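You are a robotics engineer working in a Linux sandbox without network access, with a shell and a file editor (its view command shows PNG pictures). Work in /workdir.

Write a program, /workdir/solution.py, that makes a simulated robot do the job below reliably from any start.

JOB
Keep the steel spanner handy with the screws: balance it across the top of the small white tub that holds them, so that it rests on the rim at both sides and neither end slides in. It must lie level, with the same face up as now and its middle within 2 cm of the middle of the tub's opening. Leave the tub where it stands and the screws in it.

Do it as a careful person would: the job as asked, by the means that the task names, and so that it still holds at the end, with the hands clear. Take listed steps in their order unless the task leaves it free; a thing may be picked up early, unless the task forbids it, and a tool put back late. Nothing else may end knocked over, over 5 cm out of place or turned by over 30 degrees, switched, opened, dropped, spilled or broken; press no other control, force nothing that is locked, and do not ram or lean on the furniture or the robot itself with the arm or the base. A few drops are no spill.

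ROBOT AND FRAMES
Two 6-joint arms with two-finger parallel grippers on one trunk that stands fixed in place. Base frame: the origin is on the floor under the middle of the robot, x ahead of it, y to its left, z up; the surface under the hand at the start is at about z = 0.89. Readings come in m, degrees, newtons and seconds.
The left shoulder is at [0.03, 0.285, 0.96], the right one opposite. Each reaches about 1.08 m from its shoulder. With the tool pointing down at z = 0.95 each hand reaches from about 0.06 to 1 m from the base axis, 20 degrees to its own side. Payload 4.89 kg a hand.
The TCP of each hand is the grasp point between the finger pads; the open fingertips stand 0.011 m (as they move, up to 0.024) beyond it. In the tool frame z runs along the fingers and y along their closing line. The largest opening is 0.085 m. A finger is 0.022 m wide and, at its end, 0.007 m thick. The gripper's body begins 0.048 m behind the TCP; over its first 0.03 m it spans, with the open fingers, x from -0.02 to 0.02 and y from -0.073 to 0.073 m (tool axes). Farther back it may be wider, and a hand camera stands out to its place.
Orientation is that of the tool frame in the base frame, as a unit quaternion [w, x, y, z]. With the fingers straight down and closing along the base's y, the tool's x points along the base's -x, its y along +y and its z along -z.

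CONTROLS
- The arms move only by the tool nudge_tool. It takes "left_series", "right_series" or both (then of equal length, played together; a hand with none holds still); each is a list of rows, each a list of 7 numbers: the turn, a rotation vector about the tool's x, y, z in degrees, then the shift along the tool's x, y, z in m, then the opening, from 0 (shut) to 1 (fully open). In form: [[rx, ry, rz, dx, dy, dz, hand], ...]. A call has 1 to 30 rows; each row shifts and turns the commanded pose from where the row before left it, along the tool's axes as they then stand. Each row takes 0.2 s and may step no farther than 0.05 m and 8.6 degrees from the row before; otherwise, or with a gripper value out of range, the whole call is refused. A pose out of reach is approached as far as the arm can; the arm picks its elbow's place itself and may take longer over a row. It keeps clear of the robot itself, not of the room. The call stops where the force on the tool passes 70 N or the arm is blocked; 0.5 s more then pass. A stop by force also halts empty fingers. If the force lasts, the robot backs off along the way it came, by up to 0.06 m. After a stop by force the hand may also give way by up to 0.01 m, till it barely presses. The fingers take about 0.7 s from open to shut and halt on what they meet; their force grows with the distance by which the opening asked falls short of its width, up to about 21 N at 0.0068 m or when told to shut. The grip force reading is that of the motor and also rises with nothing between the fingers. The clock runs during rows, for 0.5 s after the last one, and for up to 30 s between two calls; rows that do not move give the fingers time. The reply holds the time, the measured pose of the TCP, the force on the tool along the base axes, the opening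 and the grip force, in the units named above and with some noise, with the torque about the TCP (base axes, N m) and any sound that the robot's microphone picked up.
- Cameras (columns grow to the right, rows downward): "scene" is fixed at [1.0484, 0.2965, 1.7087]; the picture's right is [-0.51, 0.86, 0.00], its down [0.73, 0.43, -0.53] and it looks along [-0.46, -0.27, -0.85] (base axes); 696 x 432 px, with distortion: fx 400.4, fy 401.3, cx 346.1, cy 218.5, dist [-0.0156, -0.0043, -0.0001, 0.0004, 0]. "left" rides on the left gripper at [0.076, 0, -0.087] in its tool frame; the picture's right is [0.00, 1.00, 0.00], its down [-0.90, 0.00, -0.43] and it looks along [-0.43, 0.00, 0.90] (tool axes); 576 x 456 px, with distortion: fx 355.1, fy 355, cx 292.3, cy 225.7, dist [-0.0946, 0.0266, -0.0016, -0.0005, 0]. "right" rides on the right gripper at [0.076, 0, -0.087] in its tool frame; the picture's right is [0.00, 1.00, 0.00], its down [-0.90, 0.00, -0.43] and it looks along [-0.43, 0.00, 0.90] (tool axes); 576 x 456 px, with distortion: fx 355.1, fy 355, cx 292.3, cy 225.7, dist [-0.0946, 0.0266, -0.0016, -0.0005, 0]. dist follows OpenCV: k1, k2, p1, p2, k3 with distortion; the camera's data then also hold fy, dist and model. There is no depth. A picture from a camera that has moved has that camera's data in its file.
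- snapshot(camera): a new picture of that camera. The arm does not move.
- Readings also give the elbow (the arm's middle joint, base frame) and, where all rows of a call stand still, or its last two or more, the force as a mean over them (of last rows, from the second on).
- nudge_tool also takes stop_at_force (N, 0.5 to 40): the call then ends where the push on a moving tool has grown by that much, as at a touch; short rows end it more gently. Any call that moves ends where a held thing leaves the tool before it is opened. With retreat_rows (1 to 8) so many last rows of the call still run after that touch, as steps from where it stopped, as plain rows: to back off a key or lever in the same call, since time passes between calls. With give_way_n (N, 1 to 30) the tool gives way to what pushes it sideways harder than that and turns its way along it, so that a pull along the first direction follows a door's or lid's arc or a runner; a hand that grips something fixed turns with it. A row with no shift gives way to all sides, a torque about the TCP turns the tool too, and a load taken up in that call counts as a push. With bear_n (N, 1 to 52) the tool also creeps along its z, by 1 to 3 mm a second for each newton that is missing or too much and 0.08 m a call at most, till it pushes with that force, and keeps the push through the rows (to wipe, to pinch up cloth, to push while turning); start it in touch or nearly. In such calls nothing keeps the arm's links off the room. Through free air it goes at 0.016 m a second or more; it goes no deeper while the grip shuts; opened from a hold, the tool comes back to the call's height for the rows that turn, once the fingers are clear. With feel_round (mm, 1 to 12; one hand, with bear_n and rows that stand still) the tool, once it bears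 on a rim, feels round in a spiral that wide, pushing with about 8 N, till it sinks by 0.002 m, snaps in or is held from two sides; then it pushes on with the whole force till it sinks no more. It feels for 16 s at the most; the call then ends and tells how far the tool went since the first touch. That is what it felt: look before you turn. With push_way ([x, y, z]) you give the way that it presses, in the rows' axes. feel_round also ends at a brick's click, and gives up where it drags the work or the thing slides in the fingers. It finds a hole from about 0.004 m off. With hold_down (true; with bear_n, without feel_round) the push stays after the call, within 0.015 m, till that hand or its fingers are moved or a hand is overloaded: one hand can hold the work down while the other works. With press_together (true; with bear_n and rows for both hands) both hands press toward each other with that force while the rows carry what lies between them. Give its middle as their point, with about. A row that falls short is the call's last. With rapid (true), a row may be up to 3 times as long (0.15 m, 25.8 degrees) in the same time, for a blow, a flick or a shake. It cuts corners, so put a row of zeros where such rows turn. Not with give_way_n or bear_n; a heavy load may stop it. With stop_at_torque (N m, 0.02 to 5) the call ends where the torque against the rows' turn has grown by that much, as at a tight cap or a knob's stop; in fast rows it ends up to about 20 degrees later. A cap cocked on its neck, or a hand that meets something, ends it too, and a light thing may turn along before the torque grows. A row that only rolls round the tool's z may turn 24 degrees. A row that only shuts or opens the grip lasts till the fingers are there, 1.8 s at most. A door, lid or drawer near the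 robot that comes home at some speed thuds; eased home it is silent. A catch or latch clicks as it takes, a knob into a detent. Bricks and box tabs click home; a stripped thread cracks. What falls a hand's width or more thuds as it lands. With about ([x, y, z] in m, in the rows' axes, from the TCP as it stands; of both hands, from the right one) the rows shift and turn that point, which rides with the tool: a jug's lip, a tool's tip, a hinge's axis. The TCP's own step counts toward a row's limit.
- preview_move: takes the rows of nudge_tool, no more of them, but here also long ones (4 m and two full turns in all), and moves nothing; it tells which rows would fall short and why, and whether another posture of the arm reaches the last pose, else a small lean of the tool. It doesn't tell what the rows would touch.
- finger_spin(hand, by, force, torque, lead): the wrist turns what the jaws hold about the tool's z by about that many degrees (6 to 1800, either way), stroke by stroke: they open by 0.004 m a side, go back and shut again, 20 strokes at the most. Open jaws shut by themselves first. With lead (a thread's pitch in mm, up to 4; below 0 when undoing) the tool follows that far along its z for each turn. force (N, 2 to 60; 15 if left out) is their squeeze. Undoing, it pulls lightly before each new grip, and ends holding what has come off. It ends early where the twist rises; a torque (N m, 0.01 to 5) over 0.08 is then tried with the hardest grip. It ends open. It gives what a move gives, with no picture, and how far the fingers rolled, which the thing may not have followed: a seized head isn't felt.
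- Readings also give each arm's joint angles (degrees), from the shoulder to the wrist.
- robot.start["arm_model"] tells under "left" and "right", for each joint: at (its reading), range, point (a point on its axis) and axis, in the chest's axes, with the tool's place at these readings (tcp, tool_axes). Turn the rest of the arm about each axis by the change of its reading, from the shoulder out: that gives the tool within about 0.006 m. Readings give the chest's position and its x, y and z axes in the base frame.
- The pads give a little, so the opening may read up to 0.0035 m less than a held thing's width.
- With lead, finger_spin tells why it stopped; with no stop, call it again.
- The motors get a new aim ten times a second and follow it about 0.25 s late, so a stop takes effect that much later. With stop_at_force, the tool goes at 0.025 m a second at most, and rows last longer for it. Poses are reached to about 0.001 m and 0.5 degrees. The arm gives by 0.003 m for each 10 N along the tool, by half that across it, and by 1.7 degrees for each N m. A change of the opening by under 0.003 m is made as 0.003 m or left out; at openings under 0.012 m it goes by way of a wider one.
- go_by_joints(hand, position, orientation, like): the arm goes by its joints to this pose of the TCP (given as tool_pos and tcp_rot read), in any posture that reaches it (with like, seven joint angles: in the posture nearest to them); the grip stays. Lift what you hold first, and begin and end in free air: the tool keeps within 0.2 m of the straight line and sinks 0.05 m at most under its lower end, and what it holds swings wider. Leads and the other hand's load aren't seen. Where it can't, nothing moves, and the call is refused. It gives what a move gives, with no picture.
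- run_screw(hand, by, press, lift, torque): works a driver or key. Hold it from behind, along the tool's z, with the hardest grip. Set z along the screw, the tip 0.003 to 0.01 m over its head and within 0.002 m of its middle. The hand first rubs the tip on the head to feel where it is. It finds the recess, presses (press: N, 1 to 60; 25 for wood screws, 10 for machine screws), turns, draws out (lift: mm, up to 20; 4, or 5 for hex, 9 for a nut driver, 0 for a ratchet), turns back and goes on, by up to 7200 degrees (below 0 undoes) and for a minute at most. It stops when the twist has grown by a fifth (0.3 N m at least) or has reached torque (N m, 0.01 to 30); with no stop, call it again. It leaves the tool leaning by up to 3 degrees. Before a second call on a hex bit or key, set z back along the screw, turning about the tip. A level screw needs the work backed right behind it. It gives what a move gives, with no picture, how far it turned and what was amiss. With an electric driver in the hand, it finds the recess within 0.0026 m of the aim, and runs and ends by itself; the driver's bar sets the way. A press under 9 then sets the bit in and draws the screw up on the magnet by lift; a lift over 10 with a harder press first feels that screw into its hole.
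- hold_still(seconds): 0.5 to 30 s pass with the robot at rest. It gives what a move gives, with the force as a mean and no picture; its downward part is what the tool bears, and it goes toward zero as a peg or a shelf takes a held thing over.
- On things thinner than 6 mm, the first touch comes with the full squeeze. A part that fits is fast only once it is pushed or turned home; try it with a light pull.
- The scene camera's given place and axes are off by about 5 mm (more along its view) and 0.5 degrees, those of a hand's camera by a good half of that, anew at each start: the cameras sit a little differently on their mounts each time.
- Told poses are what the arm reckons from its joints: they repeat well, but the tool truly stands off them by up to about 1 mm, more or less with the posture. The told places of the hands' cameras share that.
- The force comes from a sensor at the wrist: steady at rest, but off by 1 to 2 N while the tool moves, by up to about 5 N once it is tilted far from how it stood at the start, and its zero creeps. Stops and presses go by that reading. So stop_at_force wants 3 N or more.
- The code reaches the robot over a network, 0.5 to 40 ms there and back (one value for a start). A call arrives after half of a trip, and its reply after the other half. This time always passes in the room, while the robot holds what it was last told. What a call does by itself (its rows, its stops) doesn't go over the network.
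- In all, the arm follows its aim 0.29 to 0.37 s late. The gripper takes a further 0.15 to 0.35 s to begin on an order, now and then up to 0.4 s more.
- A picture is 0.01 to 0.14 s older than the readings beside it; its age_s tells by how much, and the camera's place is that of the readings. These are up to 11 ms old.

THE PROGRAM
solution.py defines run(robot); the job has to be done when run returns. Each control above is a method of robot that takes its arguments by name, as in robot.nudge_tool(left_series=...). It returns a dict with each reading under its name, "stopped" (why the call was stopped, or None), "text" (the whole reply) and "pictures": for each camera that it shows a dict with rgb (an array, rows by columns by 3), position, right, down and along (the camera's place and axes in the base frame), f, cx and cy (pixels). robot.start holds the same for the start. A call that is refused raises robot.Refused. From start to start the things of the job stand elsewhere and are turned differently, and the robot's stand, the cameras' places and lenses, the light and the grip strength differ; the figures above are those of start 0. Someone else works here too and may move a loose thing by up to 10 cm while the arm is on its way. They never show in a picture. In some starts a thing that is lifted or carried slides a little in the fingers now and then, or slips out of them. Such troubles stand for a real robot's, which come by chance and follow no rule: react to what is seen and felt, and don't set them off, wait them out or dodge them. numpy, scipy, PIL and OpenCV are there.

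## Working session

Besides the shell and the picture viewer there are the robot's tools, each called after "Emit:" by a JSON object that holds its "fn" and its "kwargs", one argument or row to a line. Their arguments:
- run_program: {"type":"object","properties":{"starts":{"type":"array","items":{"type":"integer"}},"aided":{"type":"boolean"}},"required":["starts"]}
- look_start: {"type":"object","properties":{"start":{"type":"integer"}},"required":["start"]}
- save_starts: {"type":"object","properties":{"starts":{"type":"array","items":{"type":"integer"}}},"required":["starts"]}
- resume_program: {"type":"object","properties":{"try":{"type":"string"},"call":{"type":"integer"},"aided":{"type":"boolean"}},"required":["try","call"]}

Start 0 reads:
time: 0.0
left_tool_pos: [0.5311, 0.1787, 1.1743]
left_tcp_rot: [0.0, 0.0, 1.0, 0.0]
left_ft_force: [0.0, 0.0, 0.0]
left_moment: [0.0, 0.0, 0.0]
left_grip_width: 0.0851
left_gripper_force: 0.1
left_joint angles: [12.4, 2.9, 0.0, 82.4, 85.3, 90.0, 12.4]
left_elbow: [0.0799, 0.4091, 1.3841]
right_tool_pos: [0.5161, -0.2177, 1.132]
right_tcp_rot: [0.0, 0.001, 1.0, 0.002]
right_ft_force: [0.0, 0.0, 0.0]
right_moment: [0.0, 0.0, 0.0]
right_grip_width: 0.0851
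right_gripper_force: 0.0
right_joint angles: [8.2, -1.6, 0.0, 93.2, 91.6, 89.8, 8.3]
right_elbow: [0.0468, -0.4148, 1.385]
chest position: [-0.0001, -0.0001, 0.9601]
chest axes: [[1.0, 0.0, 0.0], [0.0, 1.0, 0.0], [0.0, 0.0, 1.0]]
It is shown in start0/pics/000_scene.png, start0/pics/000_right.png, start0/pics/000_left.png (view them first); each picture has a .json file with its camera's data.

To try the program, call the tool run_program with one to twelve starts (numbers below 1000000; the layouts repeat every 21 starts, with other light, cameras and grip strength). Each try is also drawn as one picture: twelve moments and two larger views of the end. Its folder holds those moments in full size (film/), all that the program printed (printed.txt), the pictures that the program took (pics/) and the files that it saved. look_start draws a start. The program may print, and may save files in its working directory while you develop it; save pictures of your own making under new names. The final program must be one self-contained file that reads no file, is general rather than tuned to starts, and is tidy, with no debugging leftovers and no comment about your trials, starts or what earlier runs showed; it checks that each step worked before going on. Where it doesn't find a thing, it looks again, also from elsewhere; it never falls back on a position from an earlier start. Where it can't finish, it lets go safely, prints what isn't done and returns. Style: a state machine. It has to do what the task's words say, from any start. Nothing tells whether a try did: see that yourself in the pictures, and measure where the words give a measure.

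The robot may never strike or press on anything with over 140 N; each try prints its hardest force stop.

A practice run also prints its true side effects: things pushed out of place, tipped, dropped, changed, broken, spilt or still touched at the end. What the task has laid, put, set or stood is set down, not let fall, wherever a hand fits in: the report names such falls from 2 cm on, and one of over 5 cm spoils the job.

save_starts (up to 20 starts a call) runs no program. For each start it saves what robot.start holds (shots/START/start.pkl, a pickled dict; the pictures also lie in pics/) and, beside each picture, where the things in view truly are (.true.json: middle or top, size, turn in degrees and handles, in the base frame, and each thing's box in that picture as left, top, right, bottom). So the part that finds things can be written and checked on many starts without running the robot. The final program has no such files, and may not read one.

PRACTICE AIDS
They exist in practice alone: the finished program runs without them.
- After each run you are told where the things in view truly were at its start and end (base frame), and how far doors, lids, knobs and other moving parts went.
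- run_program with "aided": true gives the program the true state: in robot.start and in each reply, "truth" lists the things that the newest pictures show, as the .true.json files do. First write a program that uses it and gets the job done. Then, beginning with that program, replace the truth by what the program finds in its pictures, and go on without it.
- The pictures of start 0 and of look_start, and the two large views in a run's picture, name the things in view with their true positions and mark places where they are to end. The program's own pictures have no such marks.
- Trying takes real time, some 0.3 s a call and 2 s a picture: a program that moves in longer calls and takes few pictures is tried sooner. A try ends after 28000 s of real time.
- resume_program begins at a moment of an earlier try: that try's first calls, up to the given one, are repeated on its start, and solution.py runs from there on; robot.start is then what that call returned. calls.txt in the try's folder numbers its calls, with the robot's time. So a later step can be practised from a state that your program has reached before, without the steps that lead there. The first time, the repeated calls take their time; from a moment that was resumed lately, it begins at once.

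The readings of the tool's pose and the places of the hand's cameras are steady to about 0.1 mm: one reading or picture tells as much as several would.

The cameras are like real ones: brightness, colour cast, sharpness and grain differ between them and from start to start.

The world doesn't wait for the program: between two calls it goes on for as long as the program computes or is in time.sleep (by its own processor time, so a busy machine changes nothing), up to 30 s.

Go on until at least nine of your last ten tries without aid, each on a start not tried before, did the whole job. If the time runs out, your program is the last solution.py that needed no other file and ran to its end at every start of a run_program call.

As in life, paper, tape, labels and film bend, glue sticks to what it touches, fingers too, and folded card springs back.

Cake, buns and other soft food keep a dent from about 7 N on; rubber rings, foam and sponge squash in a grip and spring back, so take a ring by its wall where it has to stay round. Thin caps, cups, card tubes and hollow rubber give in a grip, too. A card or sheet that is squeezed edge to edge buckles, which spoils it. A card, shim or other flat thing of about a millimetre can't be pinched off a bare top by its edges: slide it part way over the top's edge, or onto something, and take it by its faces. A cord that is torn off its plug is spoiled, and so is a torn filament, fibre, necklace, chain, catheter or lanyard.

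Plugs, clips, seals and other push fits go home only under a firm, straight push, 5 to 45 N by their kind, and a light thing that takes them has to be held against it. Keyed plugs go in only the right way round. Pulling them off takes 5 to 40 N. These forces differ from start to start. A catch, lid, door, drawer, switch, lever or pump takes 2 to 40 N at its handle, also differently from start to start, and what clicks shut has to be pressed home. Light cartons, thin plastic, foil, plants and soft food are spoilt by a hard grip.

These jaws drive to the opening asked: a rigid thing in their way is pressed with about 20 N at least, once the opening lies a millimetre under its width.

```bash
cd /workdir; ls -laR . | head -50; cat start0/pics/*.json
```

```text
.:
total 16
drwxr-xr-x  4 agent agent 4096 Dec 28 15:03 .
drwxr-xr-x 22 root  root  4096 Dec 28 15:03 ..
drwxr-xr-x  2 agent agent 4096 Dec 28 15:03 pics
drwxr-xr-x  3 agent agent 4096 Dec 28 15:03 start0

./pics:
total 8
drwxr-xr-x 2 agent agent 4096 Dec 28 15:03 .
drwxr-xr-x 4 agent agent 4096 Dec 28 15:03 ..

./start0:
total 12
drwxr-xr-x 3 agent agent 4096 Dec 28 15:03 .
drwxr-xr-x 4 agent agent 4096 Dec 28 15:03 ..
drwxr-xr-x 2 agent agent 4096 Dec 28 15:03 pics

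./start0/pics:
total 1064
drwxr-xr-x 2 agent agent   4096 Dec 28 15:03 .
drwxr-xr-x 3 agent agent   4096 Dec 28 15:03 ..
-rw-r--r-- 1 agent agent    273 Jan  1  1970 000_left.json
-rw-r--r-- 1 agent agent 333463 Jan  1  1970 000_left.png
-rw-r--r-- 1 agent agent    276 Jan  1  1970 000_right.json
-rw-r--r-- 1 agent agent 285340 Jan  1  1970 000_right.png
-rw-r--r-- 1 agent agent    275 Jan  1  1970 000_scene.json
-rw-r--r-- 1 agent agent 443507 Jan  1  1970 000_scene.png
{"position": [0.4548, 0.1792, 1.26], "right": [-0.0009, 1.0, 0.0011], "down": [0.9031, 0.0003, 0.4294], "along": [0.4294, 0.0013, -0.9031], "f": 355.1, "cx": 292.3, "cy": 225.7, "fy": 355.0, "dist": [-0.0946, 0.0266, -0.0016, -0.0005, 0], "model": "radial", "age_s": 0.032}{"position": [0.4396, -0.2182, 1.2185], "right": [0.0006, 1.0, 0.0047], "down": [0.9027, -0.0026, 0.4303], "along": [0.4303, 0.0039, -0.9027], "f": 355.1, "cx": 292.3, "cy": 225.7, "fy": 355.0, "dist": [-0.0946, 0.0266, -0.0016, -0.0005, 0], "model": "radial", "age_s": 0.018}{"position": [1.0484, 0.2965, 1.7087], "right": [-0.5054, 0.8629, 0.0], "down": [0.7315, 0.4285, -0.5303], "along": [-0.4576, -0.268, -0.8478], "f": 400.4, "cx": 346.1, "cy": 218.5, "fy": 401.3, "dist": [-0.0156, -0.0043, -0.0001, 0.0004, 0], "model": "radial", "age_s": 0.1}
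```

View /workdir/start0/pics/000_scene.png

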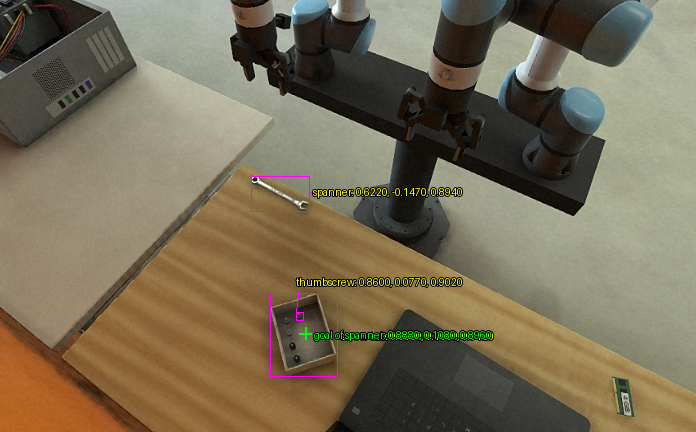

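View /workdir/start0/pics/000_right.png

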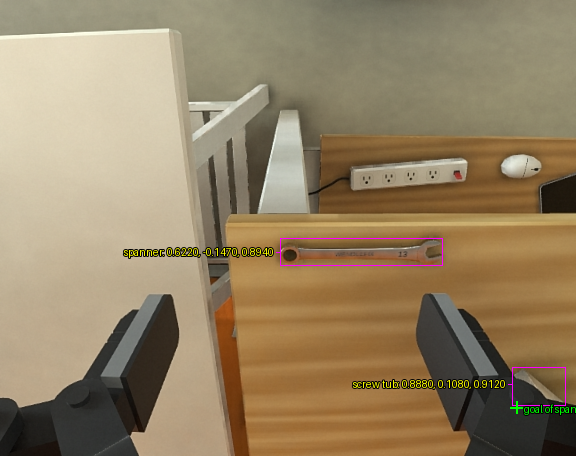

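View /workdir/start0/pics/000_left.png

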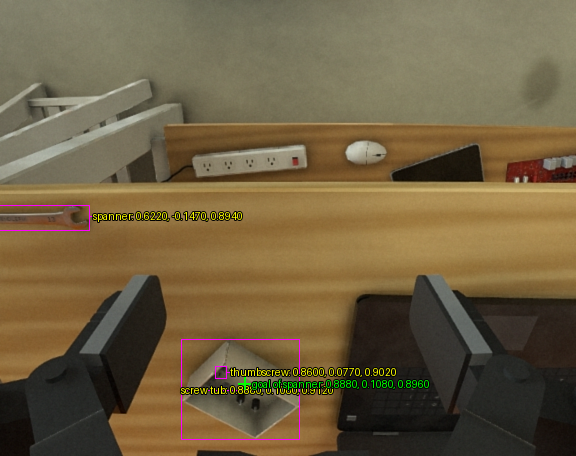

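Emit:
{"fn": "save_starts", "kwargs": {
  "starts": [0,1,2,3,4,5,6,7,8,9,10,11,12,13,14,15,16,17,18,19]
}}

```text
shots/0: start.pkl, pics/000_scene.true.json, pics/000_right.true.json, pics/000_left.true.json
shots/1: start.pkl, pics/000_scene.true.json, pics/000_right.true.json, pics/000_left.true.json
shots/2: start.pkl, pics/000_scene.true.json, pics/000_right.true.json, pics/000_left.true.json
shots/3: start.pkl, pics/000_scene.true.json, pics/000_right.true.json, pics/000_left.true.json
shots/4: start.pkl, pics/000_scene.true.json, pics/000_right.true.json, pics/000_left.true.json
shots/5: start.pkl, pics/000_scene.true.json, pics/000_right.true.json, pics/000_left.true.json
shots/6: start.pkl, pics/000_scene.true.json, pics/000_right.true.json, pics/000_left.true.json
shots/7: start.pkl, pics/000_scene.true.json, pics/000_right.true.json, pics/000_left.true.json
shots/8: start.pkl, pics/000_scene.true.json, pics/000_right.true.json, pics/000_left.true.json
shots/9: start.pkl, pics/000_scene.true.json, pics/000_right.true.json, pics/000_left.true.json
shots/10: start.pkl, pics/000_scene.true.json, pics/000_right.true.json, pics/000_left.true.json
shots/11: start.pkl, pics/000_scene.true.json, pics/000_right.true.json, pics/000_left.true.json
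shots/12: start.pkl, pics/000_scene.true.json, pics/000_right.true.json, pics/000_left.true.json
shots/13: start.pkl, pics/000_scene.true.json, pics/000_right.true.json, pics/000_left.true.json
shots/14: start.pkl, pics/000_scene.true.json, pics/000_right.true.json, pics/000_left.true.json
shots/15: start.pkl, pics/000_scene.true.json, pics/000_right.true.json, pics/000_left.true.json
shots/16: start.pkl, pics/000_scene.true.json, pics/000_right.true.json, pics/000_left.true.json
shots/17: start.pkl, pics/000_scene.true.json, pics/000_right.true.json, pics/000_left.true.json
shots/18: start.pkl, pics/000_scene.true.json, pics/000_right.true.json, pics/000_left.true.json
shots/19: start.pkl, pics/000_scene.true.json, pics/000_right.true.json, pics/000_left.true.json
```

```bash
cd /workdir; ls -R shots | head -40; nproc; free -g; python3 -c "import cv2, scipy, numpy, sys; print(cv2.__version__, scipy.__version__, numpy.__version__, sys.version)"; pip list 2>/dev/null | head -50
```

```text
shots:
0
1
10
11
12
13
14
15
16
17
18
19
2
3
4
5
6
7
8
9

shots/0:
pics
start.pkl

shots/0/pics:
000_left.json
000_left.png
000_left.true.json
000_right.json
000_right.png
000_right.true.json
000_scene.json
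000_scene.png
000_scene.true.json

shots/1:
pics
start.pkl
2
               total        used        free      shared  buff/cache   available
Mem:               3           0           3           0           0           3
Swap:              0           0           0
4.12.0 1.16.1 2.3.5 3.13.15 (main, Aug  5 2026, 12:25:43) [GCC 15.3.0]
```

```bash
cd /workdir; cat shots/0/pics/*.true.json; echo; python3 -c "
import pickle
s=pickle.load(open('shots/0/start.pkl','rb'))
for k,v in s.items():
    if k=='pictures':
        for c,p in v.items(): print(c,{a:(b if a!='rgb' else b.shape) for a,b in p.items()})
    else: print(k,':',v)
"
```

```text
{"time_s": 0.0, "things": [{"name": "spanner", "centre": [0.622, -0.147, 0.894], "size": [0.174, 0.03, 0.009], "yaw": 90.0, "tilt": 1, "foot_top_z": [0.888, 0.899], "handles": [[0.623, -0.146, 0.894]], "box": [-11, 205, 89, 230]}, {"name": "screw tub", "centre": [0.888, 0.108, 0.912], "size": [0.13, 0.1, 0.045], "yaw": 49.0, "tilt": 0, "foot_top_z": [0.89, 0.935], "box": [181, 339, 299, 439]}, {"name": "thumbscrew", "centre": [0.86, 0.077, 0.902], "size": [0.013, 0.012, 0.019], "yaw": 52.0, "tilt": 0, "foot_top_z": [0.893, 0.912], "box": [215, 366, 226, 378]}]}{"time_s": 0.0, "things": [{"name": "spanner", "centre": [0.622, -0.147, 0.894], "size": [0.174, 0.03, 0.009], "yaw": 90.0, "tilt": 1, "foot_top_z": [0.888, 0.899], "handles": [[0.623, -0.146, 0.894]], "box": [280, 238, 442, 265]}, {"name": "screw tub", "centre": [0.888, 0.108, 0.912], "size": [0.13, 0.1, 0.045], "yaw": 49.0, "tilt": 0, "foot_top_z": [0.89, 0.935], "box": [512, 367, 565, 405]}, {"name": "thumbscrew", "centre": [0.86, 0.077, 0.902], "size": [0.013, 0.012, 0.019], "yaw": 52.0, "tilt": 0, "foot_top_z": [0.893, 0.912]}]}{"time_s": 0.0, "things": [{"name": "spanner",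 "centre": [0.622, -0.147, 0.894], "size": [0.174, 0.03, 0.009], "yaw": 90.0, "tilt": 1, "foot_top_z": [0.888, 0.899], "handles": [[0.623, -0.146, 0.894]], "box": [251, 176, 309, 211]}, {"name": "screw tub", "centre": [0.888, 0.108, 0.912], "size": [0.13, 0.1, 0.045], "yaw": 49.0, "tilt": 0, "foot_top_z": [0.89, 0.935], "box": [270, 293, 337, 376]}, {"name": "thumbscrew", "centre": [0.86, 0.077, 0.902], "size": [0.013, 0.012, 0.019], "yaw": 52.0, "tilt": 0, "foot_top_z": [0.893, 0.912], "box": [296, 312, 303, 320]}]}
stopped : None
text : time: 0.0
left_tool_pos: [0.5311, 0.1787, 1.1743]
left_tcp_rot: [0.0, 0.0, 1.0, 0.0]
left_ft_force: [0.0, 0.0, 0.0]
left_moment: [0.0, 0.0, 0.0]
left_grip_width: 0.0851
left_gripper_force: 0.1
left_joint angles: [12.4, 2.9, 0.0, 82.4, 85.3, 90.0, 12.4]
left_elbow: [0.0799, 0.4091, 1.3841]
right_tool_pos: [0.5161, -0.2177, 1.132]
right_tcp_rot: [0.0, 0.001, 1.0, 0.002]
right_ft_force: [0.0, 0.0, 0.0]
right_moment: [0.0, 0.0, 0.0]
right_grip_width: 0.0851
right_gripper_force: 0.0
right_joint angles: [8.2, -1.6, 0.0, 93.2, 91.6, 89.8, 8.3]
right_elbow: [0.0468, -0.4148, 1.385]
chest position: [-0.0001, -0.0001, 0.9601]
chest axes: [[1.0, 0.0, 0.0], [0.0, 1.0, 0.0], [0.0, 0.0, 1.0]]
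time : 0.0
left_tool_pos : [0.5311, 0.1787, 1.1743]
left_tcp_rot : [0.0, 0.0, 1.0, 0.0]
left_ft_force : [0.0, 0.0, 0.0]
left_moment : [0.0, 0.0, 0.0]
left_grip_width : 0.0851
left_gripper_force : 0.1
left_joint angles : [12.4, 2.9, 0.0, 82.4, 85.3, 90.0, 12.4]
left_elbow : [0.0799, 0.4091, 1.3841]
right_tool_pos : [0.5161, -0.2177, 1.132]
right_tcp_rot : [0.0, 0.001, 1.0, 0.002]
right_ft_force : [0.0, 0.0, 0.0]
right_moment : [0.0, 0.0, 0.0]
right_grip_width : 0.0851
right_gripper_force : 0.0
right_joint angles : [8.2, -1.6, 0.0, 93.2, 91.6, 89.8, 8.3]
right_elbow : [0.0468, -0.4148, 1.385]
chest position : [-0.0001, -0.0001, 0.9601]
chest axes : [[1.0, 0.0, 0.0], [0.0, 1.0, 0.0], [0.0, 0.0, 1.0]]
scene {'position': array([1.0484, 0.2965, 1.7087]), 'right': array([-0.5054,  0.8629,  0.    ]), 'down': array([ 0.7315,  0.4285, -0.5303]), 'along': array([-0.4576, -0.268 , -0.8478]), 'f': 400.4, 'cx': 346.1, 'cy': 218.5, 'fy': 401.3, 'dist': array([-0.0156, -0.0043, -0.0001,  0.0004,  0.    ]), 'model': 'radial', 'age_s': 0.1, 'rgb': (432, 696, 3)}
right {'position': array([ 0.4396, -0.2182,  1.2185]), 'right': array([6.0e-04, 1.0e+00, 4.7e-03]), 'down': array([ 0.9027, -0.0026,  0.4303]), 'along': array([ 0.4303,  0.0039, -0.9027]), 'f': 355.1, 'cx': 292.3, 'cy': 225.7, 'fy': 355.0, 'dist': array([-0.0946,  0.0266, -0.0016, -0.0005,  0.    ]), 'model': 'radial', 'age_s': 0.018, 'rgb': (456, 576, 3)}
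left {'position': array([0.4548, 0.1792, 1.26  ]), 'right': array([-9.0e-04,  1.0e+00,  1.1e-03]), 'down': array([9.031e-01, 3.000e-04, 4.294e-01]), 'along': array([ 0.4294,  0.0013, -0.9031]), 'f': 355.1, 'cx': 292.3, 'cy': 225.7, 'fy': 355.0, 'dist': array([-0.0946,  0.0266, -0.0016, -0.0005,  0.    ]), 'model': 'radial', 'age_s': 0.032, 'rgb': (456, 576, 3)}
arm_model : {'left': {'at': [12.42, 2.91, 0.0, 82.44, 85.31, 90.0, 12.41], 'range': [[-170.0, 170.0], [-95.0, 112.0], [0.0, 0.0], [2.0, 164.0], [-66.0, 273.0], [-170.0, 170.0], [-175.0, 175.0]], 'point': [[0.06, 0.42, 0.0], [0.0303, 0.2852, 0.0], [0.0303, 0.2852, 0.0], [0.0795, 0.4085, 0.4245], [0.4611, 0.3245, 0.4563], [0.4338, 0.2004, 0.4563], [0.5314, 0.179, 0.3562]], 'axis': [[0.0, 0.0, -1.0], [0.2151, 0.9766, 0.0], [0.0, 0.0, 0.0], [0.2151, 0.9766, 0.0], [-0.2151, -0.9766, 0.0], [0.9766, -0.2151, -0.0006], [0.0006, -0.0001, 1.0]], 'slides': [False, False, False, False, False, False, False], 'tcp': [0.5313, 0.179, 0.2142], 'tool_axes': [[-1.0, 0.0002, 0.0006], [0.0002, 1.0, 0.0001], [-0.0006, 0.0001, -1.0]]}, 'right': {'at': [8.24, -1.57, 0.0, 93.17, 91.65, 89.77, 8.35], 'range': [[-170.0, 170.0], [-95.0, 112.0], [0.0, 0.0], [2.0, 164.0], [-66.0, 273.0], [-170.0, 170.0], [-175.0, 175.0]], 'point': [[0.06, -0.42, 0.0], [0.0402, -0.2834, 0.0], [0.0402, -0.2834, 0.0], [0.0475, -0.4147, 0.4248], [0.4353, -0.3586, 0.4139], [0.4171, -0.2329, 0.4139], [0.5161, -0.2182, 0.3139]], 'axis': [[0.0, 0.0, 1.0], [-0.1433, 0.9897, 0.0], [0.0, 0.0, 0.0], [-0.1433, 0.9897, 0.0], [0.1433, -0.9897, 0.0], [-0.9897, -0.1433, -0.0008], [0.0002, 0.004, -1.0]], 'slides': [False, False, False, False, False, False, False], 'tcp': [0.5161, -0.2176, 0.1719], 'tool_axes': [[-1.0, 0.0018, -0.0002], [0.0018, 1.0, 0.004], [0.0002, 0.004, -1.0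]]}}
```

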